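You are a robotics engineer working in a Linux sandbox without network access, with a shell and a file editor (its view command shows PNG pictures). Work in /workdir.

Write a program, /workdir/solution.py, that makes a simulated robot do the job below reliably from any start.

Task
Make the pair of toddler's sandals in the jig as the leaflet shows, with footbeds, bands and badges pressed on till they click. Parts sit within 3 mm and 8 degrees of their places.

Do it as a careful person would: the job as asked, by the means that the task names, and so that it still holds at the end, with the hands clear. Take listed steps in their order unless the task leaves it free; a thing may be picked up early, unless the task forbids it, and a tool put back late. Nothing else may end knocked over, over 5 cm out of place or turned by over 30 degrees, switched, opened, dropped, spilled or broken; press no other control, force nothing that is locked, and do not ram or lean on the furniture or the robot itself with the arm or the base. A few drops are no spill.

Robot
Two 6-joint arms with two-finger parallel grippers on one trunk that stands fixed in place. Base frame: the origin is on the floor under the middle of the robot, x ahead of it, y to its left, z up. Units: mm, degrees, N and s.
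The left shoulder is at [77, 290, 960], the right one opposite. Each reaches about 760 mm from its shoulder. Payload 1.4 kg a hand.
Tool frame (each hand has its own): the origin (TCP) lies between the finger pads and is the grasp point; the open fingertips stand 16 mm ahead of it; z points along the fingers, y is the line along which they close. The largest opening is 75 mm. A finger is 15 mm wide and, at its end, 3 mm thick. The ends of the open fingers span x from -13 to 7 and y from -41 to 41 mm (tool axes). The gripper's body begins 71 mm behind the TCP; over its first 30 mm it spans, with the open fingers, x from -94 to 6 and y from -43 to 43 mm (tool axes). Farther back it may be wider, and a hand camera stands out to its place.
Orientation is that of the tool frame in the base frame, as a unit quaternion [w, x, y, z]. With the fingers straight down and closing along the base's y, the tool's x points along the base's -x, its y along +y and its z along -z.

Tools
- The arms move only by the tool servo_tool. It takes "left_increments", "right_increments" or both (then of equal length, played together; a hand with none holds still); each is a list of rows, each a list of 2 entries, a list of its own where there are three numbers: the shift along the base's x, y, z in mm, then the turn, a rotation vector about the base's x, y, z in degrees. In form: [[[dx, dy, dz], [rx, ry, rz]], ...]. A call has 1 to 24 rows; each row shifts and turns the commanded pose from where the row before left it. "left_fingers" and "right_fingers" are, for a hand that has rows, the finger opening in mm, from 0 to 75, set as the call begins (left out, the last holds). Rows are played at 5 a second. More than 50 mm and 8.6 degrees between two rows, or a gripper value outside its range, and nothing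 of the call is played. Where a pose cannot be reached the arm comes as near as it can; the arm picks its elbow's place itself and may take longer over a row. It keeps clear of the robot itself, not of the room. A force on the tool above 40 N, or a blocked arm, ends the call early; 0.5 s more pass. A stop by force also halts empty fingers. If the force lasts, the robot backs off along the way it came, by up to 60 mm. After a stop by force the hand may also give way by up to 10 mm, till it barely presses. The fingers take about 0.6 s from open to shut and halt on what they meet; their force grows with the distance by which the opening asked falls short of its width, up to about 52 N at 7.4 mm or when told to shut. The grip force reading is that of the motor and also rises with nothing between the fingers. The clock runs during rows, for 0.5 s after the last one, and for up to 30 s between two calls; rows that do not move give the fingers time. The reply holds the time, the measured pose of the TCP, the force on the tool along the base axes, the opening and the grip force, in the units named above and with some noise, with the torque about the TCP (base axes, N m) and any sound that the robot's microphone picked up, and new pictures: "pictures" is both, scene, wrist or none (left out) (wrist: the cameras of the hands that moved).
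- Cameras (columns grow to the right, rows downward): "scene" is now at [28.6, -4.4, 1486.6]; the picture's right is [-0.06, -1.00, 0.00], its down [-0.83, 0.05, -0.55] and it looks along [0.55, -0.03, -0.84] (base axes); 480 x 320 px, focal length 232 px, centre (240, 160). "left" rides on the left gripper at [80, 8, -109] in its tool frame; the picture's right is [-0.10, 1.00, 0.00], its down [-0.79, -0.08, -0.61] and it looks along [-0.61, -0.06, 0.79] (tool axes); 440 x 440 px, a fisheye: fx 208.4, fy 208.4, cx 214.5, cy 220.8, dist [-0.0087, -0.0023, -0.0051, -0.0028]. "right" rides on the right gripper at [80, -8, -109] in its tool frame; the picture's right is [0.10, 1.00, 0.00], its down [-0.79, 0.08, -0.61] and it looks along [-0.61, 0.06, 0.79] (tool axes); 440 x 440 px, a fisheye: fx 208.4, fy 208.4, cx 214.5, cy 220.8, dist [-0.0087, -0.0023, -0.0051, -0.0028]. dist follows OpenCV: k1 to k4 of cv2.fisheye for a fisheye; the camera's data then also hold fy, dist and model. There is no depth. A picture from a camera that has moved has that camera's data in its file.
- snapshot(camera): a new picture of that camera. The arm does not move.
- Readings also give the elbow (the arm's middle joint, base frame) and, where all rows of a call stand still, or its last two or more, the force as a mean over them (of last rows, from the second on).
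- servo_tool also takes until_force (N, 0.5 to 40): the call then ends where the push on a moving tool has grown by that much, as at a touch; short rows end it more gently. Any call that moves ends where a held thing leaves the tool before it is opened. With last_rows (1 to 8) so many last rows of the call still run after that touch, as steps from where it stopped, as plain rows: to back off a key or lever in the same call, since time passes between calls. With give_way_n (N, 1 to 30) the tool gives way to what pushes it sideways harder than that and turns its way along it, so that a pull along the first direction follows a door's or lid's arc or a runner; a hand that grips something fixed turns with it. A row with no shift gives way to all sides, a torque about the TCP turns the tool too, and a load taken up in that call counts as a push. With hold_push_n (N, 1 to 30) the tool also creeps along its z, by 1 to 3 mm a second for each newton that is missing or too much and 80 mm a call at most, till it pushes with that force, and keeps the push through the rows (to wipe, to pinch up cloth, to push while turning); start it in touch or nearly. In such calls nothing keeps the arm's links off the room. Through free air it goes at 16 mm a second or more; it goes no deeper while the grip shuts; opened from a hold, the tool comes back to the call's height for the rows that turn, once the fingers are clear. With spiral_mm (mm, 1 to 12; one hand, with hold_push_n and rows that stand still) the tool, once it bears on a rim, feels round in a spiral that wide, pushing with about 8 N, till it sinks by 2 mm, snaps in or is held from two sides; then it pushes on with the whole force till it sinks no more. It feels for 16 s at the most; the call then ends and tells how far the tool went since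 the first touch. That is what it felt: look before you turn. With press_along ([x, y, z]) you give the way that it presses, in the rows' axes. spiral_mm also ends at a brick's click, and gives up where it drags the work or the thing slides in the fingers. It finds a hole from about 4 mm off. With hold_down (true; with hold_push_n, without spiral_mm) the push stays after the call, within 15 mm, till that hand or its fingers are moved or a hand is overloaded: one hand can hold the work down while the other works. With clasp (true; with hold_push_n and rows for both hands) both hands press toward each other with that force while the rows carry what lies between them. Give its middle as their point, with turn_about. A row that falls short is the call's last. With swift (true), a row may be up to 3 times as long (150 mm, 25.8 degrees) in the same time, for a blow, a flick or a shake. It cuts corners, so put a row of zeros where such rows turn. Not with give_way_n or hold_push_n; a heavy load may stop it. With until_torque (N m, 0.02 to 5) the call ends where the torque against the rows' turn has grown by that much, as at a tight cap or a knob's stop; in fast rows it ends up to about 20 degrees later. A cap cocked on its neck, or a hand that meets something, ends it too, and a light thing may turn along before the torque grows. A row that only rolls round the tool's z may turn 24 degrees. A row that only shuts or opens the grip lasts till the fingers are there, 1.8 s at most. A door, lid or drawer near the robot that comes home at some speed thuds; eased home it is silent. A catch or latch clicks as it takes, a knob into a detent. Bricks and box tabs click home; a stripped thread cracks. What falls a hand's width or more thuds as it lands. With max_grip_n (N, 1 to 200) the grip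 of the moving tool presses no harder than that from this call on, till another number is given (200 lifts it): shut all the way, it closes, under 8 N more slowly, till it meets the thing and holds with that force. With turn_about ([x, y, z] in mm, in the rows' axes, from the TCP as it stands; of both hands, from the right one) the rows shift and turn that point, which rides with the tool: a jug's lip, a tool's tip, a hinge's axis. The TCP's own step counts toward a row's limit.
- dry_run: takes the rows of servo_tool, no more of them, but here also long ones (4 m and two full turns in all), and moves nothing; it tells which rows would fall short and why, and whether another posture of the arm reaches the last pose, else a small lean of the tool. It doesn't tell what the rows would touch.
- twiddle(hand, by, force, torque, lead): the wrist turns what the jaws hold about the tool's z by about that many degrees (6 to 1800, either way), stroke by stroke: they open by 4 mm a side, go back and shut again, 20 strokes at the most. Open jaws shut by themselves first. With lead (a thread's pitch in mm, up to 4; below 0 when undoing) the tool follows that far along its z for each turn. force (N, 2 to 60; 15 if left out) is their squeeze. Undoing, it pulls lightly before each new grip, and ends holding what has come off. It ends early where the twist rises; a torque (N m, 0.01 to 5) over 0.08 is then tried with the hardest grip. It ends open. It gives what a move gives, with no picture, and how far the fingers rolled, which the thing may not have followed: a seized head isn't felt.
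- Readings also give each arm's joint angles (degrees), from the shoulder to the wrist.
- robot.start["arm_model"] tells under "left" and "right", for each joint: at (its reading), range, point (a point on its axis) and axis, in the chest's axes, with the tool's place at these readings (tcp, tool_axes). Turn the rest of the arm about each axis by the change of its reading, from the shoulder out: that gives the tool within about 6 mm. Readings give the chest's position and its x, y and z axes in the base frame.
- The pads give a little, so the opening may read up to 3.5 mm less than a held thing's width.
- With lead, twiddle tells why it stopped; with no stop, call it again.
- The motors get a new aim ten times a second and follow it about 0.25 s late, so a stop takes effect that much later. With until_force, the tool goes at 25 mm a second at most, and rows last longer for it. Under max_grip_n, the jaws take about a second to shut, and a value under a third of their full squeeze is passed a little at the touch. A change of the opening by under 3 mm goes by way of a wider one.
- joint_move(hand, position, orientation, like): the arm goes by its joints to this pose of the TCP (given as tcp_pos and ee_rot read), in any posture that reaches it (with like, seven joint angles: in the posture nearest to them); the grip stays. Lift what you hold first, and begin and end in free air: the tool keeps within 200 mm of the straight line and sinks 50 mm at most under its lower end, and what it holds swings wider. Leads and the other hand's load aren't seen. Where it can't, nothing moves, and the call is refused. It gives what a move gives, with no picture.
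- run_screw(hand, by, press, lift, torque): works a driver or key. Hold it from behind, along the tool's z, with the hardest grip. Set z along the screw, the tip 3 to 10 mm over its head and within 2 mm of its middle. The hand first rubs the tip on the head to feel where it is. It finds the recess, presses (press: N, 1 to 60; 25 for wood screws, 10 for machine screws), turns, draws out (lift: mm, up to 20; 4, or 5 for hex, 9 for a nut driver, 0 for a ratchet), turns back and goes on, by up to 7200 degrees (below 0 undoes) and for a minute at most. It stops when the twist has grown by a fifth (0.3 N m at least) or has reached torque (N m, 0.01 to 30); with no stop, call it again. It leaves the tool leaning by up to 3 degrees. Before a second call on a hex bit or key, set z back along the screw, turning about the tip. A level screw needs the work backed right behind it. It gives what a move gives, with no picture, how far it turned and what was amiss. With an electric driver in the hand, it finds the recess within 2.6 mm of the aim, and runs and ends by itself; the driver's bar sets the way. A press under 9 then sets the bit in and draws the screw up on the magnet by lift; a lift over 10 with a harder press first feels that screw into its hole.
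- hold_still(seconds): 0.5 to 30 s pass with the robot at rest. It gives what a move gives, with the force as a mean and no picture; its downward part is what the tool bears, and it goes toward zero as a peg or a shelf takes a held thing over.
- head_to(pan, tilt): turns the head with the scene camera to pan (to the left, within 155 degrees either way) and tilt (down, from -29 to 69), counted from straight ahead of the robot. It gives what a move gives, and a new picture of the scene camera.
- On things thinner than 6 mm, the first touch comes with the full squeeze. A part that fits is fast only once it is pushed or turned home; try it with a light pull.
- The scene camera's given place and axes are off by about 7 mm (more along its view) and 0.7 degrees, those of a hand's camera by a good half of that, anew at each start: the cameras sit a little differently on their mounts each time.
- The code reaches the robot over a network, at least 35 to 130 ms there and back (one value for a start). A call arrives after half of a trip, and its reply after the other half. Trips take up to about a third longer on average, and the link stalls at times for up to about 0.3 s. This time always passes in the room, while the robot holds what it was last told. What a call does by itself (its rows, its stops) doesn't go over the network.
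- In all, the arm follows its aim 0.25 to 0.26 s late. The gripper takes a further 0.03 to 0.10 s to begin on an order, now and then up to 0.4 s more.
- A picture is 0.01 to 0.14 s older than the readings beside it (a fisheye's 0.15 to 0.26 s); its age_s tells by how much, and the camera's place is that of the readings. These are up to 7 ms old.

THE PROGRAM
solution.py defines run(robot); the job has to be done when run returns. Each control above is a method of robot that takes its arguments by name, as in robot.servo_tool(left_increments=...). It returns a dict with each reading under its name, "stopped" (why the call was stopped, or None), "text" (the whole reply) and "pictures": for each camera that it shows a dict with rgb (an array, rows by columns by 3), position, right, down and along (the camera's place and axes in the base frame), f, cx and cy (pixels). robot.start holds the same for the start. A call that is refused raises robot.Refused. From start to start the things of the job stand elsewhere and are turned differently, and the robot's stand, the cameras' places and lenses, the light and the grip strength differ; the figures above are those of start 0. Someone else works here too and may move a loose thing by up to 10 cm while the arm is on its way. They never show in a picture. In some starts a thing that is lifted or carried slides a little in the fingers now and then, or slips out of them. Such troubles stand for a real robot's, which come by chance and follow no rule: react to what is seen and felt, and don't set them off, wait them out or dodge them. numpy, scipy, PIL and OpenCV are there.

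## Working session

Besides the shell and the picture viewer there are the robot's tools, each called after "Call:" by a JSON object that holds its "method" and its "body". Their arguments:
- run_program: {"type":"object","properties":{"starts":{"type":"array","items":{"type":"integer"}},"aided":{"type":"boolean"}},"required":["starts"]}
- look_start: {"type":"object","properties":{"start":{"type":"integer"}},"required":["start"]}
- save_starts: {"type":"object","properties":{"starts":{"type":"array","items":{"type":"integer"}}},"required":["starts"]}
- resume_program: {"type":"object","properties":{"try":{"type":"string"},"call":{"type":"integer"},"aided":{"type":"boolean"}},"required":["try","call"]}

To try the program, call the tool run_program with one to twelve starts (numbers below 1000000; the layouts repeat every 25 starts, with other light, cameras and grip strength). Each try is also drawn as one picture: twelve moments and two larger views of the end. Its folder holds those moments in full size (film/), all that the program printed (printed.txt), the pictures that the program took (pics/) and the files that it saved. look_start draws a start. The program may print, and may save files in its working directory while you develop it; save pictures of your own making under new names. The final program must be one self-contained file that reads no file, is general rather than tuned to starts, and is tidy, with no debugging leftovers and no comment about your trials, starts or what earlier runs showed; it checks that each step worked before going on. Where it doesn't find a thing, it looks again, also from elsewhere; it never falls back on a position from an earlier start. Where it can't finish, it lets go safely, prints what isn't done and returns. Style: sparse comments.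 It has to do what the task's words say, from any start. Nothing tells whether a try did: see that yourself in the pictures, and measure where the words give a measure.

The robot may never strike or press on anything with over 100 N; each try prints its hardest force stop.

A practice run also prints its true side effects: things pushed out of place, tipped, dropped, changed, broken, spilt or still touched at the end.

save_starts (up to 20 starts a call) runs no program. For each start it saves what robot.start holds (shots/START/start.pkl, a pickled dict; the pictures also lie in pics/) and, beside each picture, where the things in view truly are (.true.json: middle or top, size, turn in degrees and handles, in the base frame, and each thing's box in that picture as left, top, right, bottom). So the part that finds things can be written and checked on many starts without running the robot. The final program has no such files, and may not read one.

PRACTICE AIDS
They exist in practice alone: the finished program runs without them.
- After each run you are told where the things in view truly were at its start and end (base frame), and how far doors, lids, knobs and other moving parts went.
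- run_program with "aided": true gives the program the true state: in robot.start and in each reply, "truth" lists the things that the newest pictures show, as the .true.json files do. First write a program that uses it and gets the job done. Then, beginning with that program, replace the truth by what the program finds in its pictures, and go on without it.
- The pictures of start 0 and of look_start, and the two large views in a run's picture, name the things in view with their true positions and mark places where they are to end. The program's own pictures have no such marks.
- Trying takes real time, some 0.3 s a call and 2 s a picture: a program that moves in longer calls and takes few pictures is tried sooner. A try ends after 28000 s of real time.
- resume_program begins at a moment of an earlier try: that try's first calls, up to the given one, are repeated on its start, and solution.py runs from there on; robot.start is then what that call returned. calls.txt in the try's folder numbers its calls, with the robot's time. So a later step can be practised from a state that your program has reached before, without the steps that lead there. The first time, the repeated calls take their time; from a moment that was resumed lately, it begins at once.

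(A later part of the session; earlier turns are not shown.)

Call:
{"method": "run_program", "body": {"starts": [500,501,502,503,504,505,506,507,508,509,510,511]}}

```text
start 500: the program ran to its end; ended at 922 s after 500 calls; force stops 0; side effects: none; picture: runs/074_start500/film.png
truly, at the start (base frame, mm): left sandal sole middle [569.0, 181.0, 752.0], turned 168.0 degrees; heel cushion middle [512.0, 305.0, 748.0], turned 174.0 degrees; squeaker middle [522.0, 436.0, 748.0], turned 86.0 degrees; light module middle [494.0, 354.0, 748.0], turned 108.0 degrees; right sandal sole middle [646.0, -227.0, 752.0], turned -88.0 degrees; heel cushion middle [618.0, -489.0, 748.0], turned 21.0 degrees; squeaker middle [480.0, -554.0, 748.0], turned -153.0 degrees; light module middle [494.0, -264.0, 748.0], turned -105.0 degrees; left sandal footbed middle [772.0, 322.0, 747.0], turned 175.0 degrees; orange low sandal band middle [415.0, 266.0, 763.0], turned -148.0 degrees; teal high sandal band middle [404.0, 137.0, 769.0], turned 52.0 degrees; yellow star badge middle [415.0, -81.0, 759.0], turned -90.0 degrees; right sandal footbed middle [639.0, -360.0, 747.0], turned -117.0 degrees; teal low sandal band middle [476.0, -439.0, 763.0], turned 18.0 degrees; orange high sandal band middle [405.0, -235.0, 769.0], turned 75.0 degrees; purple flower badge middle [415.0, -20.0, 759.0], turned -90.0 degrees
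truly, at the end (base frame, mm): left sandal sole middle [591.0, 11.0, 764.0], turned -90.0 degrees; right sandal sole middle [592.0, -111.0, 764.0], turned -90.0 degrees; left sandal footbed middle [591.0, 11.0, 777.0], turned -90.0 degrees; orange low sandal band middle [626.0, 11.0, 796.0], turned -89.0 degrees; teal high sandal band middle [582.0, 11.0, 802.0], turned 90.0 degrees; yellow star badge middle [582.0, 10.0, 832.0], turned -90.0 degrees; right sandal footbed middle [592.0, -111.0, 777.0], turned -90.0 degrees; teal low sandal band middle [626.0, -111.0, 796.0], turned 90.0 degrees; orange high sandal band middle [582.0, -111.0, 802.0], turned 90.0 degrees; purple flower badge middle [582.0, -111.0, 832.0], turned -89.0 degrees; sealer handle middle [430.0, -600.0, 751.0], turned -90.0 degrees; timer module middle [427.0, -700.0, 757.0], turned -90.0 degrees
Both sandals are made.

start 501: the program ran to its end; ended at 1071 s after 572 calls; force stops 0; side effects: none; picture: runs/074_start501/film.png
truly, at the start (base frame, mm): left sandal sole middle [513.0, 429.0, 752.0], turned 102.0 degrees; heel cushion middle [443.0, 563.0, 748.0], turned 20.0 degrees; squeaker middle [637.0, 397.0, 748.0], turned -105.0 degrees; light module middle [679.0, 683.0, 748.0], turned 120.0 degrees; right sandal sole middle [504.0, 45.0, 752.0], turned -90.0 degrees; heel cushion middle [389.0, -223.0, 748.0], turned 87.0 degrees; light module middle [361.0, 35.0, 748.0], turned -86.0 degrees; left sandal footbed middle [600.0, 555.0, 747.0], turned -86.0 degrees; orange low sandal band middle [315.0, 561.0, 763.0], turned 150.0 degrees; teal high sandal band middle [293.0, 390.0, 769.0], turned -54.0 degrees; yellow star badge middle [315.0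, 219.0, 759.0], turned -90.0 degrees; right sandal footbed middle [408.0, -87.0, 747.0], turned -102.0 degrees; teal low sandal band middle [325.0, 116.0, 763.0], turned -51.0 degrees; orange high sandal band middle [650.0, -54.0, 769.0], turned -56.0 degrees; purple flower badge middle [315.0, 280.0, 759.0], turned -90.0 degrees; sealer handle middle [330.0, -300.0, 751.0], turned -90.0 degrees
truly, at the end (base frame, mm): left sandal sole middle [492.0, 312.0, 764.0], turned -90.0 degrees; right sandal sole middle [492.0, 188.0, 764.0], turned -90.0 degrees; left sandal footbed middle [492.0, 312.0, 777.0], turned -90.0 degrees; orange low sandal band middle [527.0, 312.0, 796.0], turned 90.0 degrees; teal high sandal band middle [483.0, 312.0, 802.0], turned -90.0 degrees; yellow star badge middle [483.0, 311.0, 832.0], turned -90.0 degrees; right sandal footbed middle [492.0, 188.0, 777.0], turned -90.0 degrees; teal low sandal band middle [527.0, 188.0, 796.0], turned -90.0 degrees; orange high sandal band middle [483.0, 188.0, 802.0], turned -90.0 degrees; purple flower badge middle [483.0, 188.0, 832.0], turned -91.0 degrees; spare sealer arm middle [300.0, -662.0, 776.0], turned -90.0 degrees; timer module middle [327.0, -400.0, 757.0], turned -90.0 degrees; insulating bar middle [390.0, -660.0, 765.0], turned -90.0 degrees; sealer handle middle [330.0, -300.0, 751.0], turned -90.0 degrees; glass cloth cover middle [490.0, -395.0, 749.0], turned 0.0 degrees; clamp strip middle [490.0, -325.0, 753.0], turned 0.0 degrees
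the fingers missed the right squeaker
the right squeaker is not where it was
Both sandals are made.

start 502: the program ran to its end; ended at 865 s after 461 calls; force stops 0; side effects: none; picture: runs/074_start502/film.png
truly, at the start (base frame, mm): left sandal sole middle [468.0, 232.0, 752.0], turned -85.0 degrees; heel cushion middle [548.0, 502.0, 748.0], turned -72.0 degrees; squeaker middle [260.0, 288.0, 748.0], turned -100.0 degrees; light module middle [433.0, 500.0, 748.0], turned -66.0 degrees; right sandal sole middle [502.0, -167.0, 752.0], turned 64.0 degrees; heel cushion middle [248.0, -322.0, 748.0], turned 178.0 degrees; squeaker middle [265.0, -123.0, 748.0], turned 127.0 degrees; light module middle [288.0, -74.0, 748.0], turned -94.0 degrees; left sandal footbed middle [443.0, 390.0, 747.0], turned -106.0 degrees; orange low sandal band middle [315.0, 497.0, 763.0], turned -176.0 degrees; teal high sandal band middle [244.0, 342.0, 769.0], turned -11.0 degrees; yellow star badge middle [265.0, 19.0, 759.0], turned -90.0 degrees; right sandal footbed middle [527.0, -328.0, 747.0], turned 113.0 degrees; teal low sandal band middle [282.0, 205.0, 763.0], turned 15.0 degrees; orange high sandal band middle [267.0, -387.0, 769.0], turned -153.0 degrees; purple flower badge middle [265.0, 80.0, 759.0], turned -90.0 degrees
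truly, at the end (base frame, mm): left sandal sole middle [441.0, 112.0, 764.0], turned -90.0 degrees; right sandal sole middle [442.0, -12.0, 764.0], turned -90.0 degrees; left sandal footbed middle [441.0, 112.0, 777.0], turned -90.0 degrees; orange low sandal band middle [476.0, 112.0, 796.0], turned 90.0 degrees; teal high sandal band middle [432.0, 112.0, 802.0], turned -90.0 degrees; yellow star badge middle [432.0, 110.0, 832.0], turned -91.0 degrees; right sandal footbed middle [442.0, -12.0, 777.0], turned -90.0 degrees; teal low sandal band middle [476.0, -12.0, 796.0], turned 90.0 degrees; orange high sandal band middle [432.0, -12.0, 802.0], turned -90.0 degrees; purple flower badge middle [432.0, -12.0, 832.0], turned -90.0 degrees; sealer handle middle [280.0, -500.0, 751.0], turned -90.0 degrees; timer module middle [277.0, -600.0, 757.0], turned -90.0 degrees; clamp strip middle [440.0, -525.0, 753.0], turned 0.0 degrees; clamp strip middle [440.0, -477.0, 753.0], turned 0.0 degrees; glass cloth cover middle [440.0, -595.0, 749.0], turned 0.0 degrees; spare sealer arm middle [250.0, -862.0, 776.0], turned -90.0 degrees
the left footbed has been moved
Both sandals are made.

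start 503: the program ran to its end; ended at 824 s after 476 calls; force stops 0; side effects: none; picture: runs/074_start503/film.png
truly, at the start (base frame, mm): left sandal sole middle [493.0, 107.0, 752.0], turned 91.0 degrees; heel cushion middle [654.0, 280.0, 748.0], turned 176.0 degrees; squeaker middle [509.0, 358.0, 748.0], turned -180.0 degrees; light module middle [373.0, 282.0, 748.0], turned -67.0 degrees; right sandal sole middle [500.0, -294.0, 752.0], turned -83.0 degrees; heel cushion middle [283.0, -420.0, 748.0], turned 2.0 degrees; squeaker middle [356.0, -370.0, 748.0], turned -104.0 degrees; light module middle [350.0, -444.0, 748.0], turned -102.0 degrees; left sandal footbed middle [509.0, 225.0, 747.0], turned -96.0 degrees; orange low sandal band middle [295.0, 234.0, 763.0], turned -46.0 degrees; teal high sandal band middle [295.0, 368.0, 769.0], turned -20.0 degrees; yellow star badge middle [265.0, -131.0, 759.0], turned -90.0 degrees; right sandal footbed middle [522.0, -439.0, 747.0], turned -117.0 degrees; teal low sandal band middle [327.0, -285.0, 763.0], turned 139.0 degrees; orange high sandal band middle [238.0, -225.0, 769.0], turned -72.0 degrees; purple flower badge middle [265.0, -70.0, 759.0], turned -90.0 degrees
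truly, at the end (base frame, mm): left sandal sole middle [441.0, -38.0, 764.0], turned -89.0 degrees; right sandal sole middle [442.0, -162.0, 764.0], turned -90.0 degrees; left sandal footbed middle [441.0, -38.0, 777.0], turned -89.0 degrees; orange low sandal band middle [476.0, -38.0, 796.0], turned -89.0 degrees; teal high sandal band middle [432.0, -38.0, 802.0], turned -90.0 degrees; right sandal footbed middle [442.0, -162.0, 777.0], turned -90.0 degrees; teal low sandal band middle [477.0, -162.0, 796.0], turned 90.0 degrees; orange high sandal band middle [433.0, -162.0, 802.0], turned -90.0 degrees; purple flower badge middle [433.0, -162.0, 832.0], turned -88.0 degrees; sealer handle middle [280.0, -650.0, 751.0], turned -90.0 degrees; timer module middle [277.0, -750.0, 757.0], turned -90.0 degrees; clamp strip middle [440.0, -627.0, 753.0], turned 0.0 degrees; clamp strip middle [440.0, -675.0, 753.0], turned 0.0 degrees; glass cloth cover middle [440.0, -745.0, 749.0], turned 0.0 degrees
the right sole has been moved
Both sandals are made.

start 504: the program ran to its end; ended at 742 s after 405 calls; force stops 0; side effects: none; picture: runs/074_start504/film.png
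truly, at the start (base frame, mm): left sandal sole middle [496.0, 248.0, 752.0], turned -89.0 degrees; heel cushion middle [488.0, 502.0, 748.0], turned 16.0 degrees; squeaker middle [438.0, 518.0, 748.0], turned -66.0 degrees; light module middle [604.0, 354.0, 748.0], turned 117.0 degrees; right sandal sole middle [421.0, -128.0, 752.0], turned -95.0 degrees; heel cushion middle [585.0, -405.0, 748.0], turned -98.0 degrees; squeaker middle [624.0, -341.0, 748.0], turned -93.0 degrees; light module middle [339.0, -208.0, 748.0], turned 179.0 degrees; left sandal footbed middle [484.0, 373.0, 747.0], turned -92.0 degrees; orange low sandal band middle [338.0, 287.0, 763.0], turned 158.0 degrees; teal high sandal band middle [305.0, 419.0, 769.0], turned -136.0 degrees; yellow star badge middle [315.0, 19.0, 759.0], turned -90.0 degrees; right sandal footbed middle [508.0, -241.0, 747.0], turned -93.0 degrees; teal low sandal band middle [329.0, -349.0, 763.0], turned 6.0 degrees; orange high sandal band middle [509.0, -409.0, 769.0], turned -47.0 degrees; purple flower badge middle [315.0, 80.0, 759.0], turned -90.0 degrees
truly, at the end (base frame, mm): left sandal sole middle [491.0, 111.0, 764.0], turned -90.0 degrees; right sandal sole middle [491.0, -12.0, 764.0], turned -90.0 degrees; left sandal footbed middle [491.0, 111.0, 777.0], turned -90.0 degrees; orange low sandal band middle [525.0, 112.0, 796.0], turned 90.0 degrees; teal high sandal band middle [481.0, 111.0, 802.0], turned -90.0 degrees; yellow star badge middle [481.0, 110.0, 832.0], turned -89.0 degrees; right sandal footbed middle [491.0, -12.0, 777.0], turned -90.0 degrees; teal low sandal band middle [525.0, -12.0, 796.0], turned 90.0 degrees; orange high sandal band middle [481.0, -12.0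, 802.0], turned -90.0 degrees; purple flower badge middle [481.0, -12.0, 832.0], turned -90.0 degrees; sealer handle middle [330.0, -500.0, 751.0], turned -90.0 degrees; timer module middle [327.0, -600.0, 757.0], turned -90.0 degrees; clamp strip middle [490.0, -525.0, 753.0], turned 0.0 degrees; clamp strip middle [490.0, -477.0, 753.0], turned 0.0 degrees; glass cloth cover middle [490.0, -595.0, 749.0], turned 0.0 degrees; spare sealer arm middle [300.0, -862.0, 776.0], turned -90.0 degrees
Both sandals are made.

start 505: the program ran to its end; ended at 892 s after 482 calls; force stops 0; side effects: none; picture: runs/074_start505/film.png
truly, at the start (base frame, mm): left sandal sole middle [735.0, 394.0, 752.0], turned 88.0 degrees; heel cushion middle [486.0, 383.0, 748.0], turned -8.0 degrees; squeaker middle [391.0, 233.0, 748.0], turned -13.0 degrees; light module middle [374.0, 401.0, 748.0], turned 103.0 degrees; right sandal sole middle [534.0, -195.0, 752.0], turned -87.0 degrees; heel cushion middle [364.0, -323.0, 748.0], turned 77.0 degrees; squeaker middle [368.0, -427.0, 748.0], turned -30.0 degrees; light module middle [336.0, -227.0, 748.0], turned -26.0 degrees; left sandal footbed middle [574.0, 271.0, 747.0], turned 96.0 degrees; orange low sandal band middle [376.0, 155.0, 763.0], turned 137.0 degrees; teal high sandal band middle [494.0, 160.0, 769.0], turned 115.0 degrees; yellow star badge middle [365.0, -31.0, 759.0], turned -90.0 degrees; right sandal footbed middle [600.0, -325.0, 747.0], turned -88.0 degrees; teal low sandal band middle [423.0, -445.0, 763.0], turned 110.0 degrees; orange high sandal band middle [573.0, -439.0, 769.0], turned -139.0 degrees; purple flower badge middle [365.0, 30.0, 759.0], turned -90.0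 degrees
truly, at the end (base frame, mm): left sandal sole middle [542.0, 62.0, 764.0], turned -90.0 degrees; right sandal sole middle [542.0, -62.0, 764.0], turned -90.0 degrees; left sandal footbed middle [542.0, 62.0, 777.0], turned -90.0 degrees; orange low sandal band middle [576.0, 63.0, 796.0], turned 90.0 degrees; teal high sandal band middle [532.0, 62.0, 802.0], turned 90.0 degrees; yellow star badge middle [532.0, 61.0, 832.0], turned -89.0 degrees; right sandal footbed middle [542.0, -62.0, 777.0], turned -90.0 degrees; teal low sandal band middle [577.0, -62.0, 796.0], turned 90.0 degrees; orange high sandal band middle [533.0, -62.0, 802.0], turned -90.0 degrees; sealer handle middle [380.0, -550.0, 751.0], turned -90.0 degrees; timer module middle [377.0, -650.0, 757.0], turned -90.0 degrees; clamp strip middle [540.0, -527.0, 753.0], turned 0.0 degrees; clamp strip middle [540.0, -575.0, 753.0], turned 0.0 degrees; glass cloth cover middle [540.0, -645.0, 749.0], turned 0.0 degrees
Both sandals are made.

start 506: the program ran to its end; ended at 763 s after 415 calls; force stops 0; side effects: none; picture: runs/074_start506/film.png
truly, at the start (base frame, mm): left sandal sole middle [559.0, 166.0, 752.0], turned -81.0 degrees; heel cushion middle [476.0, 296.0, 748.0], turned 12.0 degrees; squeaker middle [420.0, 361.0, 748.0], turned 44.0 degrees; light module middle [342.0, 392.0, 748.0], turned 52.0 degrees; right sandal sole middle [534.0, -437.0, 752.0], turned 78.0 degrees; heel cushion middle [613.0, -265.0, 748.0], turned -127.0 degrees; squeaker middle [493.0, -520.0, 748.0], turned 170.0 degrees; light module middle [380.0, -322.0, 748.0], turned 100.0 degrees; left sandal footbed middle [640.0, 301.0, 747.0], turned -77.0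 degrees; orange low sandal band middle [345.0, 126.0, 763.0], turned 147.0 degrees; teal high sandal band middle [367.0, 205.0, 769.0], turned 53.0 degrees; yellow star badge middle [315.0, -81.0, 759.0], turned -90.0 degrees; right sandal footbed middle [495.0, -267.0, 747.0], turned -147.0 degrees; teal low sandal band middle [297.0, -407.0, 763.0], turned 100.0 degrees; orange high sandal band middle [307.0, -296.0, 769.0], turned 39.0 degrees; purple flower badge middle [315.0, -20.0, 759.0], turned -90.0 degrees
truly, at the end (base frame, mm): left sandal sole middle [491.0, 12.0, 764.0], turned -90.0 degrees; right sandal sole middle [491.0, -112.0, 764.0], turned -90.0 degrees; left sandal footbed middle [491.0, 12.0, 777.0], turned -90.0 degrees; orange low sandal band middle [526.0, 12.0, 796.0], turned 90.0 degrees; teal high sandal band middle [482.0, 12.0, 802.0], turned 90.0 degrees; yellow star badge middle [482.0, 11.0, 832.0], turned -90.0 degrees; right sandal footbed middle [491.0, -112.0, 777.0], turned -90.0 degrees; teal low sandal band middle [526.0, -112.0, 796.0], turned 90.0 degrees; orange high sandal band middle [482.0, -112.0, 802.0], turned 91.0 degrees; purple flower badge middle [482.0, -112.0, 832.0], turned -88.0 degrees; sealer handle middle [330.0, -600.0, 751.0], turned -90.0 degrees; timer module middle [327.0, -700.0, 757.0], turned -90.0 degrees; clamp strip middle [490.0, -577.0, 753.0], turned 0.0 degrees; clamp strip middle [490.0, -625.0, 753.0], turned 0.0 degrees; glass cloth cover middle [490.0, -695.0, 749.0], turned 0.0 degrees
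Both sandals are made.

start 507: the program ran to its end; ended at 1237 s after 606 calls; force stops 0; side effects: none; picture: runs/074_start507/film.png
truly, at the start (base frame, mm): left sandal sole middle [206.0, 135.0, 752.0], turned 8.0 degrees; heel cushion middle [255.0, 284.0, 748.0], turned -93.0 degrees; squeaker middle [416.0, 252.0, 748.0], turned -61.0 degrees; light module middle [344.0, 71.0, 748.0], turned -38.0 degrees; right sandal sole middle [345.0, -291.0, 752.0], turned 97.0 degrees; heel cushion middle [489.0, -499.0, 748.0], turned -88.0 degrees; squeaker middle [584.0, -438.0, 748.0], turned -9.0 degrees; light module middle [533.0, -353.0, 748.0], turned -83.0 degrees; left sandal footbed middle [388.0, 155.0, 747.0], turned 98.0 degrees; orange low sandal band middle [537.0, -57.0, 763.0], turned 83.0 degrees; teal high sandal band middle [240.0, 355.0, 769.0], turned 124.0 degrees; yellow star badge middle [215.0, -131.0, 759.0], turned -90.0 degrees; right sandal footbed middle [342.0, -428.0, 747.0], turned -84.0 degrees; teal low sandal band middle [223.0, -542.0, 763.0], turned 139.0 degrees; orange high sandal band middle [202.0, -267.0, 769.0], turned -59.0 degrees; purple flower badge middle [215.0, -70.0, 759.0], turned -90.0 degrees
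truly, at the end (base frame, mm): left sandal sole middle [391.0, -38.0, 764.0], turned -90.0 degrees; right sandal sole middle [392.0, -162.0, 764.0], turned -90.0 degrees; left sandal footbed middle [391.0, -38.0, 777.0], turned -90.0 degrees; orange low sandal band middle [425.0, -38.0, 796.0], turned 90.0 degrees; teal high sandal band middle [381.0, -38.0, 802.0], turned 90.0 degrees; yellow star badge middle [381.0, -39.0, 832.0], turned -90.0 degrees; right sandal footbed middle [392.0, -162.0, 777.0], turned -89.0 degrees; teal low sandal band middle [426.0, -162.0, 796.0], turned -89.0 degrees; orange high sandal band middle [382.0, -162.0, 802.0], turned -90.0 degrees; purple flower badge middle [382.0, -162.0, 832.0], turned -90.0 degrees; sealer handle middle [230.0, -650.0, 751.0], turned -90.0 degrees; clamp strip middle [390.0, -627.0, 753.0], turned 0.0 degrees; timer module middle [227.0, -750.0, 757.0], turned -90.0 degrees; clamp strip middle [390.0, -675.0, 753.0], turned 0.0 degrees; glass cloth cover middle [390.0, -745.0, 749.0], turned 0.0 degrees
the left sole has been moved
the left star badge needs another grasp
the left star badge is not where it was
the left star badge is not where it was
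the left star badge is not where it was
the left star badge is not where it was
the left star badge is not where it was
the left star badge is not where it was
Both sandals are made.

start 508: the program ran to its end; ended at 2954 s after 1852 calls; force stops 0; side effects: none; picture: runs/074_start508/film.png
truly, at the start (base frame, mm): left sandal sole middle [532.0, 149.0, 752.0], turned -93.0 degrees; heel cushion middle [679.0, 67.0, 748.0], turned 138.0 degrees; squeaker middle [431.0, 276.0, 748.0], turned 59.0 degrees; light module middle [352.0, 311.0, 748.0], turned -22.0 degrees; right sandal sole middle [512.0, -229.0, 752.0], turned -89.0 degrees; heel cushion middle [387.0, -217.0, 748.0], turned 144.0 degrees; squeaker middle [341.0, -447.0, 748.0], turned -29.0 degrees; light module middle [508.0, -419.0, 748.0], turned 44.0 degrees; left sandal footbed middle [616.0, 279.0, 747.0], turned -115.0 degrees; orange low sandal band middle [392.0, 132.0, 763.0], turned -172.0 degrees; teal high sandal band middle [653.0, 409.0, 769.0], turned 66.0 degrees; yellow star badge middle [365.0, -81.0, 759.0], turned -90.0 degrees; right sandal footbed middle [569.0, -334.0, 747.0], turned 85.0 degrees; teal low sandal band middle [664.0, -512.0, 763.0], turned -178.0 degrees; orange high sandal band middle [409.0, -375.0, 769.0], turned -132.0 degrees; purple flower badge middle [365.0, -20.0, 759.0], turned -90.0 degrees
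truly, at the end (base frame, mm): left sandal sole middle [542.0, 11.0, 764.0], turned -90.0 degrees; right sandal sole middle [541.0, -112.0, 764.0], turned -90.0 degrees; left sandal footbed middle [542.0, 11.0, 777.0], turned -90.0 degrees; orange low sandal band middle [577.0, 11.0, 796.0], turned 90.0 degrees; teal high sandal band middle [533.0, 11.0, 802.0], turned -91.0 degrees; yellow star badge middle [533.0, 10.0, 832.0], turned -93.0 degrees; right sandal footbed middle [541.0, -112.0, 777.0], turned -89.0 degrees; teal low sandal band middle [576.0, -111.0, 796.0], turned 91.0 degrees; orange high sandal band middle [532.0, -112.0, 802.0], turned -89.0 degrees; purple flower badge middle [532.0, -112.0, 832.0], turned -87.0 degrees; sealer handle middle [380.0, -600.0, 751.0], turned -90.0 degrees; timer module middle [377.0, -700.0, 757.0], turned -90.0 degrees; clamp strip middle [540.0, -577.0, 753.0], turned 0.0 degrees; clamp strip middle [540.0, -625.0, 753.0], turned 0.0 degrees
the left sole has been moved
the right footbed is not home
the right footbed is not home
the right footbed is not home
the right footbed is not home
the right footbed is not home
the right footbed is not home
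the right footbed is not home
the right footbed needs another grasp
the right footbed is not home
the right footbed is not home
the right footbed is not home
the right footbed is not home
the right footbed is not home
the right footbed is not home
the right high band is not in sight
Both sandals are made.

start 509: the program ran to its end; ended at 836 s after 447 calls; force stops 0; side effects: none; picture: runs/074_start509/film.png
truly, at the start (base frame, mm): left sandal sole middle [415.0, 137.0, 752.0], turned -94.0 degrees; heel cushion middle [246.0, 144.0, 748.0], turned 59.0 degrees; squeaker middle [297.0, -3.0, 748.0], turned 83.0 degrees; light module middle [285.0, 200.0, 748.0], turned 70.0 degrees; right sandal sole middle [415.0, -311.0, 752.0], turned 96.0 degrees; heel cushion middle [518.0, -520.0, 748.0], turned 138.0 degrees; squeaker middle [299.0, -248.0, 748.0], turned -153.0 degrees; light module middle [264.0, -197.0, 748.0], turned 156.0 degrees; left sandal footbed middle [620.0, 258.0, 747.0], turned -178.0 degrees; orange low sandal band middle [338.0, 324.0, 763.0], turned 104.0 degrees; teal high sandal band middle [419.0, 326.0, 769.0], turned 57.0 degrees; yellow star badge middle [265.0, -131.0, 759.0], turned -90.0 degrees; right sandal footbed middle [548.0, -438.0, 747.0], turned -93.0 degrees; teal low sandal band middle [241.0, -308.0, 763.0], turned 91.0 degrees; orange high sandal band middle [275.0, -432.0, 769.0], turned 138.0 degrees; purple flower badge middle [265.0, -70.0, 759.0], turned -90.0 degrees
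truly, at the end (base frame, mm): left sandal sole middle [441.0, -38.0, 764.0], turned -89.0 degrees; right sandal sole middle [442.0, -161.0, 764.0], turned -90.0 degrees; left sandal footbed middle [441.0, -38.0, 777.0], turned -89.0 degrees; orange low sandal band middle [476.0, -37.0, 796.0], turned 91.0 degrees; teal high sandal band middle [432.0, -38.0, 802.0], turned 92.0 degrees; right sandal footbed middle [442.0, -161.0, 777.0], turned -90.0 degrees; teal low sandal band middle [476.0, -161.0, 796.0], turned 90.0 degrees; orange high sandal band middle [432.0, -162.0, 802.0], turned 91.0 degrees; purple flower badge middle [432.0, -162.0, 832.0], turned -87.0 degrees; sealer handle middle [280.0, -650.0, 751.0], turned -90.0 degrees; timer module middle [277.0, -750.0, 757.0], turned -90.0 degrees; clamp strip middle [440.0, -627.0, 753.0], turned 0.0 degrees; clamp strip middle [440.0, -675.0, 753.0], turned 0.0 degrees; glass cloth cover middle [440.0, -745.0, 749.0], turned 0.0 degrees
the left squeaker has been moved
Both sandals are made.

start 510: the program ran to its end; ended at 886 s after 473 calls; force stops 0; side effects: none; picture: runs/074_start510/film.png
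truly, at the start (base frame, mm): left sandal sole middle [444.0, 189.0, 752.0], turned 128.0 degrees; squeaker middle [238.0, 163.0, 748.0], turned 78.0 degrees; light module middle [479.0, 413.0, 748.0], turned 55.0 degrees; right sandal sole middle [449.0, -226.0, 752.0], turned -105.0 degrees; heel cushion middle [294.0, -436.0, 748.0], turned -88.0 degrees; squeaker middle [255.0, -358.0, 748.0], turned 22.0 degrees; light module middle [310.0, -125.0, 748.0], turned 138.0 degrees; left sandal footbed middle [323.0, 404.0, 747.0], turned -83.0 degrees; orange low sandal band middle [311.0, 234.0, 763.0], turned -104.0 degrees; teal high sandal band middle [537.0, 358.0, 769.0], turned -113.0 degrees; yellow star badge middle [265.0, -31.0, 759.0], turned -90.0 degrees; right sandal footbed middle [672.0, -364.0, 747.0], turned -11.0 degrees; teal low sandal band middle [291.0, -260.0, 763.0], turned 135.0 degrees; orange high sandal band middle [372.0, -385.0, 769.0], turned -131.0 degrees; purple flower badge middle [265.0, 30.0, 759.0], turned -90.0 degrees; leaflet middle [694.0, -13.0, 873.0], turned -92.0 degrees
truly, at the end (base frame, mm): left sandal sole middle [442.0, 62.0, 764.0], turned -90.0 degrees; right sandal sole middle [442.0, -62.0, 764.0], turned -90.0 degrees; left sandal footbed middle [442.0, 62.0, 777.0], turned -90.0 degrees; orange low sandal band middle [477.0, 62.0, 796.0], turned -90.0 degrees; teal high sandal band middle [433.0, 62.0, 802.0], turned -89.0 degrees; yellow star badge middle [433.0, 60.0, 832.0], turned -87.0 degrees; right sandal footbed middle [442.0, -62.0, 777.0], turned -90.0 degrees; teal low sandal band middle [477.0, -62.0, 796.0], turned 90.0 degrees; orange high sandal band middle [433.0, -62.0, 802.0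], turned -90.0 degrees; purple flower badge middle [433.0, -62.0, 832.0], turned -89.0 degrees; sealer handle middle [280.0, -550.0, 751.0], turned -90.0 degrees; timer module middle [277.0, -650.0, 757.0], turned -90.0 degrees; clamp strip middle [440.0, -527.0, 753.0], turned 0.0 degrees; clamp strip middle [440.0, -575.0, 753.0], turned 0.0 degrees; glass cloth cover middle [440.0, -645.0, 749.0], turned 0.0 degrees
the right arm did not get to its goal: stopped in row 20 (right hand): the held thing left the tool; the commanded pose is now the measured one
the right high band slipped out
Both sandals are made.

start 511: the program ran to its end; ended at 877 s after 491 calls; force stops 0; side effects: none; picture: runs/074_start511/film.png
truly, at the start (base frame, mm): left sandal sole middle [577.0, 197.0, 752.0], turned 88.0 degrees; heel cushion middle [348.0, 77.0, 748.0], turned 175.0 degrees; squeaker middle [489.0, 403.0, 748.0], turned -141.0 degrees; light module middle [560.0, 447.0, 748.0], turned -83.0 degrees; right sandal sole middle [432.0, -189.0, 752.0], turned 103.0 degrees; heel cushion middle [417.0, -465.0, 748.0], turned -42.0 degrees; squeaker middle [553.0, -392.0, 748.0], turned -96.0 degrees; light module middle [731.0, -330.0, 748.0], turned 90.0 degrees; left sandal footbed middle [516.0, 315.0, 747.0], turned -88.0 degrees; orange low sandal band middle [349.0, 383.0, 763.0], turned -159.0 degrees; teal high sandal band middle [419.0, 201.0, 769.0], turned -67.0 degrees; yellow star badge middle [365.0, -31.0, 759.0], turned -90.0 degrees; right sandal footbed middle [533.0, -304.0, 747.0], turned -91.0 degrees; teal low sandal band middle [326.0, -329.0, 763.0], turned 81.0 degrees; orange high sandal band middle [717.0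, -391.0, 769.0], turned -156.0 degrees; purple flower badge middle [365.0, 30.0, 759.0], turned -90.0 degrees
truly, at the end (base frame, mm): left sandal sole middle [542.0, 62.0, 764.0], turned -90.0 degrees; right sandal sole middle [542.0, -62.0, 764.0], turned -90.0 degrees; left sandal footbed middle [542.0, 62.0, 777.0], turned -90.0 degrees; orange low sandal band middle [577.0, 62.0, 796.0], turned 90.0 degrees; teal high sandal band middle [533.0, 62.0, 802.0], turned -90.0 degrees; yellow star badge middle [533.0, 61.0, 832.0], turned -89.0 degrees; right sandal footbed middle [542.0, -62.0, 777.0], turned -90.0 degrees; teal low sandal band middle [576.0, -62.0, 796.0], turned 90.0 degrees; orange high sandal band middle [532.0, -62.0, 802.0], turned -89.0 degrees; purple flower badge middle [532.0, -62.0, 832.0], turned -90.0 degrees; sealer handle middle [380.0, -550.0, 751.0], turned -90.0 degrees; timer module middle [377.0, -650.0, 757.0], turned -90.0 degrees; clamp strip middle [540.0, -527.0, 753.0], turned 0.0 degrees; clamp strip middle [540.0, -575.0, 753.0], turned 0.0 degrees; glass cloth cover middle [540.0, -645.0, 749.0], turned 0.0 degrees
Both sandals are made.
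```

```bash
cd /workdir; ls runs/074_start508/pics | grep png | sed 's/.png//;s/_right/r/;s/_left/l/' | sort -n | tr '\n' ' ' | cut -c 330-1500
```

```text
 283r 285r 289r 294r 296r 303r 307l 309l 316l 318l 328l 332r 334r 341r 350r 352r 357r 359r 379r 381r 392r 401r 404r 406r 408r 410r 412r 414r 422r 424r 455r 457r 469r 477r 480r 482r 484r 486r 488r 490r 493r 495r 497r 499r 501r 511r 513r 544r 546r 574r 576r 605r 608r 610r 612r 614r 616r 618r 631r 633r 672r 674r 703r 706r 708r 710r 712r 714r 716r 723r 725r 756r 758r 788r 790r 819r 821r 831r 839r 842r 844r 846r 848r 850r 852r 854r 856r 858r 860r 862r 870r 872r 901r 903r 931r 934r 936r 938r 940r 942r 944r 950r 952r 980r 982r 1015r 1017r 1056r 1059r 1061r 1063r 1066r 1068r 1071r 1073r 1075r 1077r 1079r 1081r 1083r 1089r 1091r 1125r 1128r 1130r 1132r 1134r 1136r 1138r 1144r 1146r 1170r 1172r 1182r 1185r 1187r 1189r 1191r 1193r 1195r 1206r 1208r 1238r 1240r 1268r 1270r 1306r 1309r 1312r 1314r 1316r 1318r 1320r 1322r 1324r 1326r 1328r 1330r 1341r 1343r 1376r 1378r 1413r 1415r 1424r 1433r 1436r 1438r 1440r 1442r 1444r 1446r 1455r 1457r 1498r 1501r 1503r 1505r 1507r 1509r 1511r 1518r 1520r 1553r 1555r 1583r 1585r 1624r 1628r 1630r 1632r 1634r 1636r 1638r 1640r 1642r 1644r 1646r 1648r 1657r 1659r 1668r 1670r 1679r 1684r 1686r 1688r 1694r 1696r 1705r 1708r 1710r 172
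```

```bash
cd /workdir && cat > crops.py <<'EOF'
import cv2,numpy as np,sys,glob
run,cols,half=sys.argv[1].replace('_','_start'),int(sys.argv[2]),int(sys.argv[3]);ims=[]
for k in sys.argv[4:]:
    im=cv2.imread(glob.glob(f'runs/{run}/pics/{int(k):03d}_*.png')[0])[::-1,::-1][max(255-half,0):255+half,225-half:225+half]
    im=cv2.resize(im,(320,320),interpolation=cv2.INTER_CUBIC);cv2.putText(im,k,(5,20),0,.7,(0,255,255),2);ims.append(im)
while len(ims)%cols:ims.append(ims[0]*0)
cv2.imwrite('v/a.png',np.vstack([np.hstack(ims[i:i+cols]) for i in range(0,len(ims),cols)]))
EOF
python3 crops.py 074_508 6 125 303 350 357 359 379 392 401 406 422 424 469 477 1657 1668 1670 1679 1684
```

```text
(no output)
```

View /workdir/v/a.png

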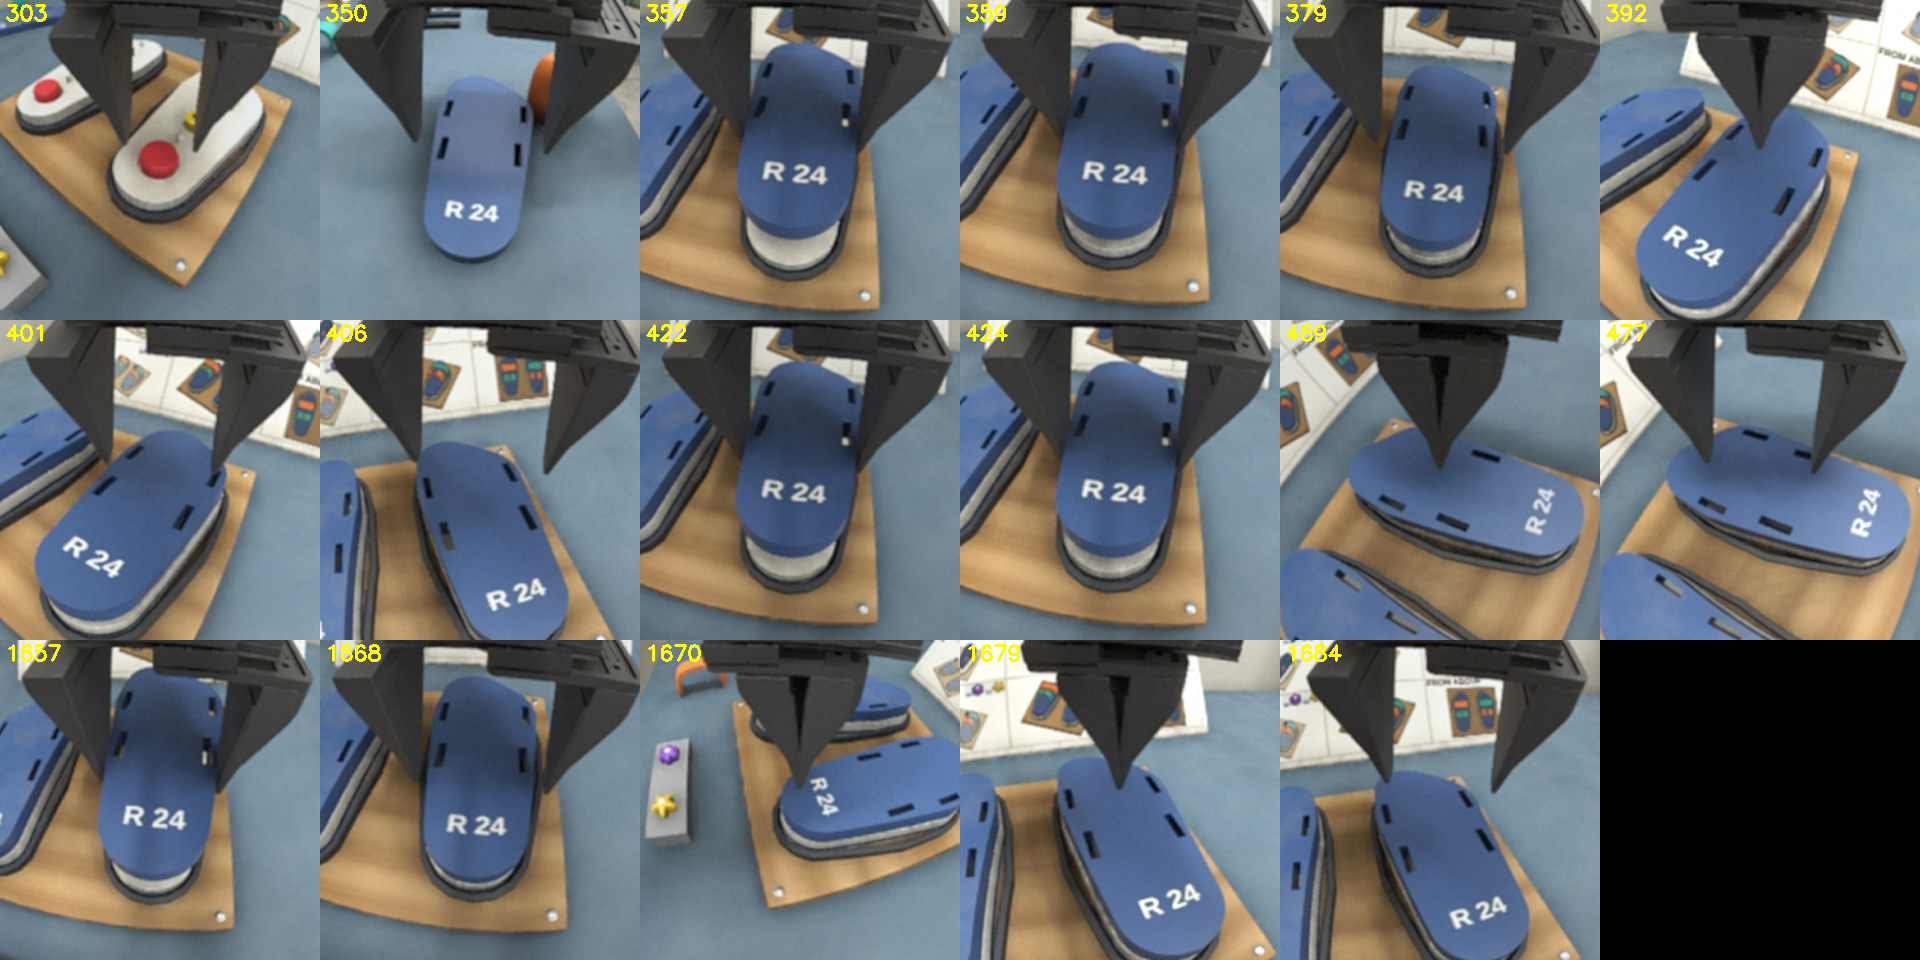

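```bash
cd /workdir && python3 - <<'EOF'
import glob,json,os
d='runs/074_start508'
fs=sorted(glob.glob(d+'/pics/*.json'),key=lambda f:int(os.path.basename(f).split('_')[0]))[3:]
calls=[l.split() for l in open(d+'/calls.txt')]
sn=[c for c in calls if c[3] in('snapshot','head_to')]
print(len(fs),len(sn))
print([(os.path.basename(f)[:-5],c[0],c[1]) for f,c in zip(fs,sn) if 340<int(os.path.basename(f).split('_')[0])<480])
EOF
sed -n 1105,1140p sol_final_074.py; grep -n "def bed_shape" -B12 -A8 sol_final_074.py | head -50; cat > solution.py <<'EOF'
def run(robot):
    print(robot.start['stopped'])
EOF
```

```text
324 324
[('341_right', '299', '558.4'), ('350_right', '307', '573.9'), ('352_right', '309', '575.8'), ('357_right', '314', '584.9'), ('359_right', '316', '587.0'), ('379_right', '335', '616.1'), ('381_right', '337', '619.2'), ('392_right', '348', '635.5'), ('401_right', '356', '646.3'), ('404_right', '359', '650.9'), ('406_right', '361', '654.1'), ('408_right', '363', '658.2'), ('410_right', '365', '661.2'), ('412_right', '367', '668.2'), ('414_right', '369', '669.9'), ('422_right', '376', '679.0'), ('424_right', '378', '681.0'), ('455_right', '408', '726.4'), ('457_right', '410', '729.3'), ('469_right', '421', '746.7'), ('477_right', '429', '757.1')]
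def parts_list(belief, jig):
    """The pieces in the leaflet's order."""
    steps = [[] for _ in range(6)]
    for side, word, low, high, badge in ((1, 'left', 'orange', 'teal', ('star', 'yellow', 5, 6.5)),
                                         (-1, 'right', 'teal', 'orange', ('flower', 'purple', 6, 8.3))):
        def add(step, name, *details, **options):
            steps[step].append(Piece(belief, f'{word} {name}', *details, **options))
            return steps[step][-1]

        def waist(tips):
            return [Grip(-30, 0, yaw, 64.5, tips) for yaw in (0, 180)]

        pads = [(6, 0), (52, -20 * side), (-83, 0)]
        sole = add(0, 'sole', foot_shape('white', SOLE_HEIGHT, POCKETS, side), jig,
                   at(SEAT_X, side * SEAT_Y, PLATE_HEIGHT), RIM_HEIGHT, waist(8.5), pads, [(MODULE_X, 0, 0), (CUSHION_X, 0, 0)])
        for name, shape, x, yaws in (('light module', MODULE, MODULE_X, (0, 90)), ('squeaker', SQUEAKER, SQUEAKER_X, (0,)),
                                     ('heel cushion', CUSHION, CUSHION_X, (0,))):
            add(1, name, shape, sole, at(x, 0, SOLE_HEIGHT - POCKET), POCKET,
                [across(shape, yaw, POCKET + 1) for yaw in yaws], hooks=[(0, 0, size(shape.corners[:, :2]).max())])
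        bed = add(2, 'footbed', foot_shape('blue', BED_HEIGHT, SLOTS, side), sole, at(0, 0, SOLE_HEIGHT), 9,
                  waist(3), pads, [(-65, 0, 28), (-15, 0, 34), (28, 0, 39), (55, -11 * side, 25)], clicks=True)
        for step, name, shape, x, span, tips in (
                (3, 'low band', band_shape(low, 69, 46, 29.4), LOW_X, 69, 16),
                (4, 'high band', band_shape(high, 60, 58, 37.7, [circle(0, 0, 4, 16)]), HIGH_X, 60, 23)):
            band = add(step, name, shape, bed, at(x, 0, BED_HEIGHT - TAB), TAB,
                       [Grip(0, 0, 0, span, tips), Grip(0, 0, 0, span, tips + 10, False, leans=[61]),
                        Grip(0, 8 - span / 2, 90, 28, shape.height - 22, False)]
                       + [Grip(0, -6, 90, 28, shape.height - 15, False, skew) for skew in (0, -24, 24)], clicks=True)
        shape = badge_shape(*badge[1:])
        add(5, f'{badge[0]} badge', shape, band, at(0, 0, band.shape.height - 6), 6,
            [across(shape, yaw + shape.period / 4 * (badge[2] % 2), 7.5) for yaw in range(0, 360, np.gcd(shape.period, 180))],
            clicks=True)
    return [piece for step in steps for piece in step]


# ---------------------------------------------------------------- the bench
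```

Call:
{"method": "resume_program", "body": {"try": "074_start508", "call": 356}}

```text
start 508: the program ran to its end; ended at 646 s after 0 calls; force stops 0; side effects: none; picture: runs/075_start508/film.png
truly, at the start (base frame, mm): left sandal sole middle [532.0, 149.0, 752.0], turned -93.0 degrees; heel cushion middle [679.0, 67.0, 748.0], turned 138.0 degrees; squeaker middle [431.0, 276.0, 748.0], turned 59.0 degrees; light module middle [352.0, 311.0, 748.0], turned -22.0 degrees; right sandal sole middle [512.0, -229.0, 752.0], turned -89.0 degrees; heel cushion middle [387.0, -217.0, 748.0], turned 144.0 degrees; squeaker middle [341.0, -447.0, 748.0], turned -29.0 degrees; light module middle [508.0, -419.0, 748.0], turned 44.0 degrees; left sandal footbed middle [616.0, 279.0, 747.0], turned -115.0 degrees; orange low sandal band middle [392.0, 132.0, 763.0], turned -172.0 degrees; teal high sandal band middle [653.0, 409.0, 769.0], turned 66.0 degrees; yellow star badge middle [365.0, -81.0, 759.0], turned -90.0 degrees; right sandal footbed middle [569.0, -334.0, 747.0], turned 85.0 degrees; teal low sandal band middle [664.0, -512.0, 763.0], turned -178.0 degrees; orange high sandal band middle [409.0, -375.0, 769.0], turned -132.0 degrees; purple flower badge middle [365.0, -20.0, 759.0], turned -90.0 degrees
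truly, at the end (base frame, mm): left sandal sole middle [542.0, 12.0, 764.0], turned -90.0 degrees; heel cushion middle [486.0, 12.0, 771.0], turned 107.0 degrees; squeaker middle [532.0, 12.0, 771.0], turned 29.0 degrees; light module middle [578.0, 12.0, 771.0], turned -90.0 degrees; right sandal sole middle [542.0, -112.0, 764.0], turned -90.0 degrees; heel cushion middle [487.0, -111.0, 771.0], turned 157.0 degrees; squeaker middle [533.0, -112.0, 773.0], turned 17.0 degrees; light module middle [579.0, -112.0, 771.0], turned 90.0 degrees; left sandal footbed middle [542.0, 12.0, 777.0], turned -90.0 degrees; orange low sandal band middle [392.0, 132.0, 763.0], turned -172.0 degrees; teal high sandal band middle [653.0, 409.0, 769.0], turned 66.0 degrees; yellow star badge middle [365.0, -81.0, 759.0], turned -90.0 degrees; right sandal footbed middle [543.0, -111.0, 781.0], turned -90.0 degrees; teal low sandal band middle [664.0, -512.0, 763.0], turned -178.0 degrees; orange high sandal band middle [366.0, -380.0, 769.0], turned -151.0 degrees; purple flower badge middle [365.0, -20.0, 759.0], turned -90.0 degrees
None
```

```bash
cd /workdir && cp sol_final_074.py solution.py && sed -n 314,432p runs/074_start508/calls.txt | awk '{printf "%s:%s%s ", $1,$2,($4=="snapshot"?"*":"")}'
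```

```text
314:584.9* 315:586.9 316:587.0* 317:588.3 318:590.5 319:592.5 320:594.7 321:595.9 322:597.1 323:598.3 324:599.5 325:600.7 326:601.9 327:604.1 328:606.4 329:608.2 330:610.0 331:611.8 332:613.6 333:614.6 334:616.0 335:616.1* 336:619.1 337:619.2* 338:620.5 339:621.8 340:622.9 341:626.3 342:628.0 343:629.2 344:630.4 345:631.8 346:633.0 347:635.4 348:635.5* 349:636.8 350:638.8 351:641.0 352:642.2 353:643.4 354:644.8 355:646.2 356:646.3* 357:648.4 358:650.8 359:650.9* 360:654.0 361:654.1* 362:658.1 363:658.2* 364:661.1 365:661.2* 366:668.1 367:668.2* 368:669.9 369:669.9* 370:671.2 371:672.8 372:674.0 373:675.5 374:676.8 375:679.0 376:679.0* 377:681.0 378:681.0* 379:682.5 380:683.7 381:684.9 382:686.1 383:687.4 384:690.1 385:691.6 386:692.8 387:694.0 388:695.2 389:698.0 390:699.7 391:700.9 392:702.1 393:704.6 394:706.8 395:708.0 396:709.1 397:710.4 398:711.6 399:712.8 400:714.7 401:716.8 402:718.7 403:720.5 404:722.3 405:724.1 406:724.9 407:726.3 408:726.4* 409:729.2 410:729.3* 411:730.6 412:731.8 413:733.0 414:735.9 415:737.5 416:738.8 417:740.0 418:741.4 419:742.6 420:746.6 421:746.7* 422:748.0 423:750.1 424:751.9 425:753.2 426:754.4 427:755.8 428:757.0 429:757.1* 430:758.7 431:762.3 432:762.4* 
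```

```bash
cd /workdir; ls runs/074_start508/pics | grep png | sed 's/.png//;s/_right/r/;s/_left/l/' | sort -n | tr '\n' ' ' | cut -c 150-345; python3 - <<'EOF'
import cv2,numpy as np,glob
ims=[]
for k in (267,271,273,283,285,289,294,296,303):
    f=glob.glob(f'runs/074_start508/pics/{k}_*.png')
    if not f: continue
    im=cv2.imread(f[0])[::-1,::-1][170:310,155:295]
    im=cv2.resize(im,(400,400),interpolation=cv2.INTER_CUBIC);cv2.putText(im,str(k),(5,20),0,.7,(0,255,255),2);ims.append(im)
while len(ims)%4:ims.append(ims[0]*0)
cv2.imwrite('v/a.png',np.vstack([np.hstack(ims[i:i+4]) for i in range(0,len(ims),4)]))
EOF
```

```text
 088l 094l 097l 101r 103r 110r 112r 118r 122r 126l 131l 139l 141l 154l 156l 161l 166l 168l 181l 184l 186l 204l 214r 218r 225r 227r 233r 235r 240r 246r 248r 257r 259r 263r 271r 273r 283r 285r 289r 
```

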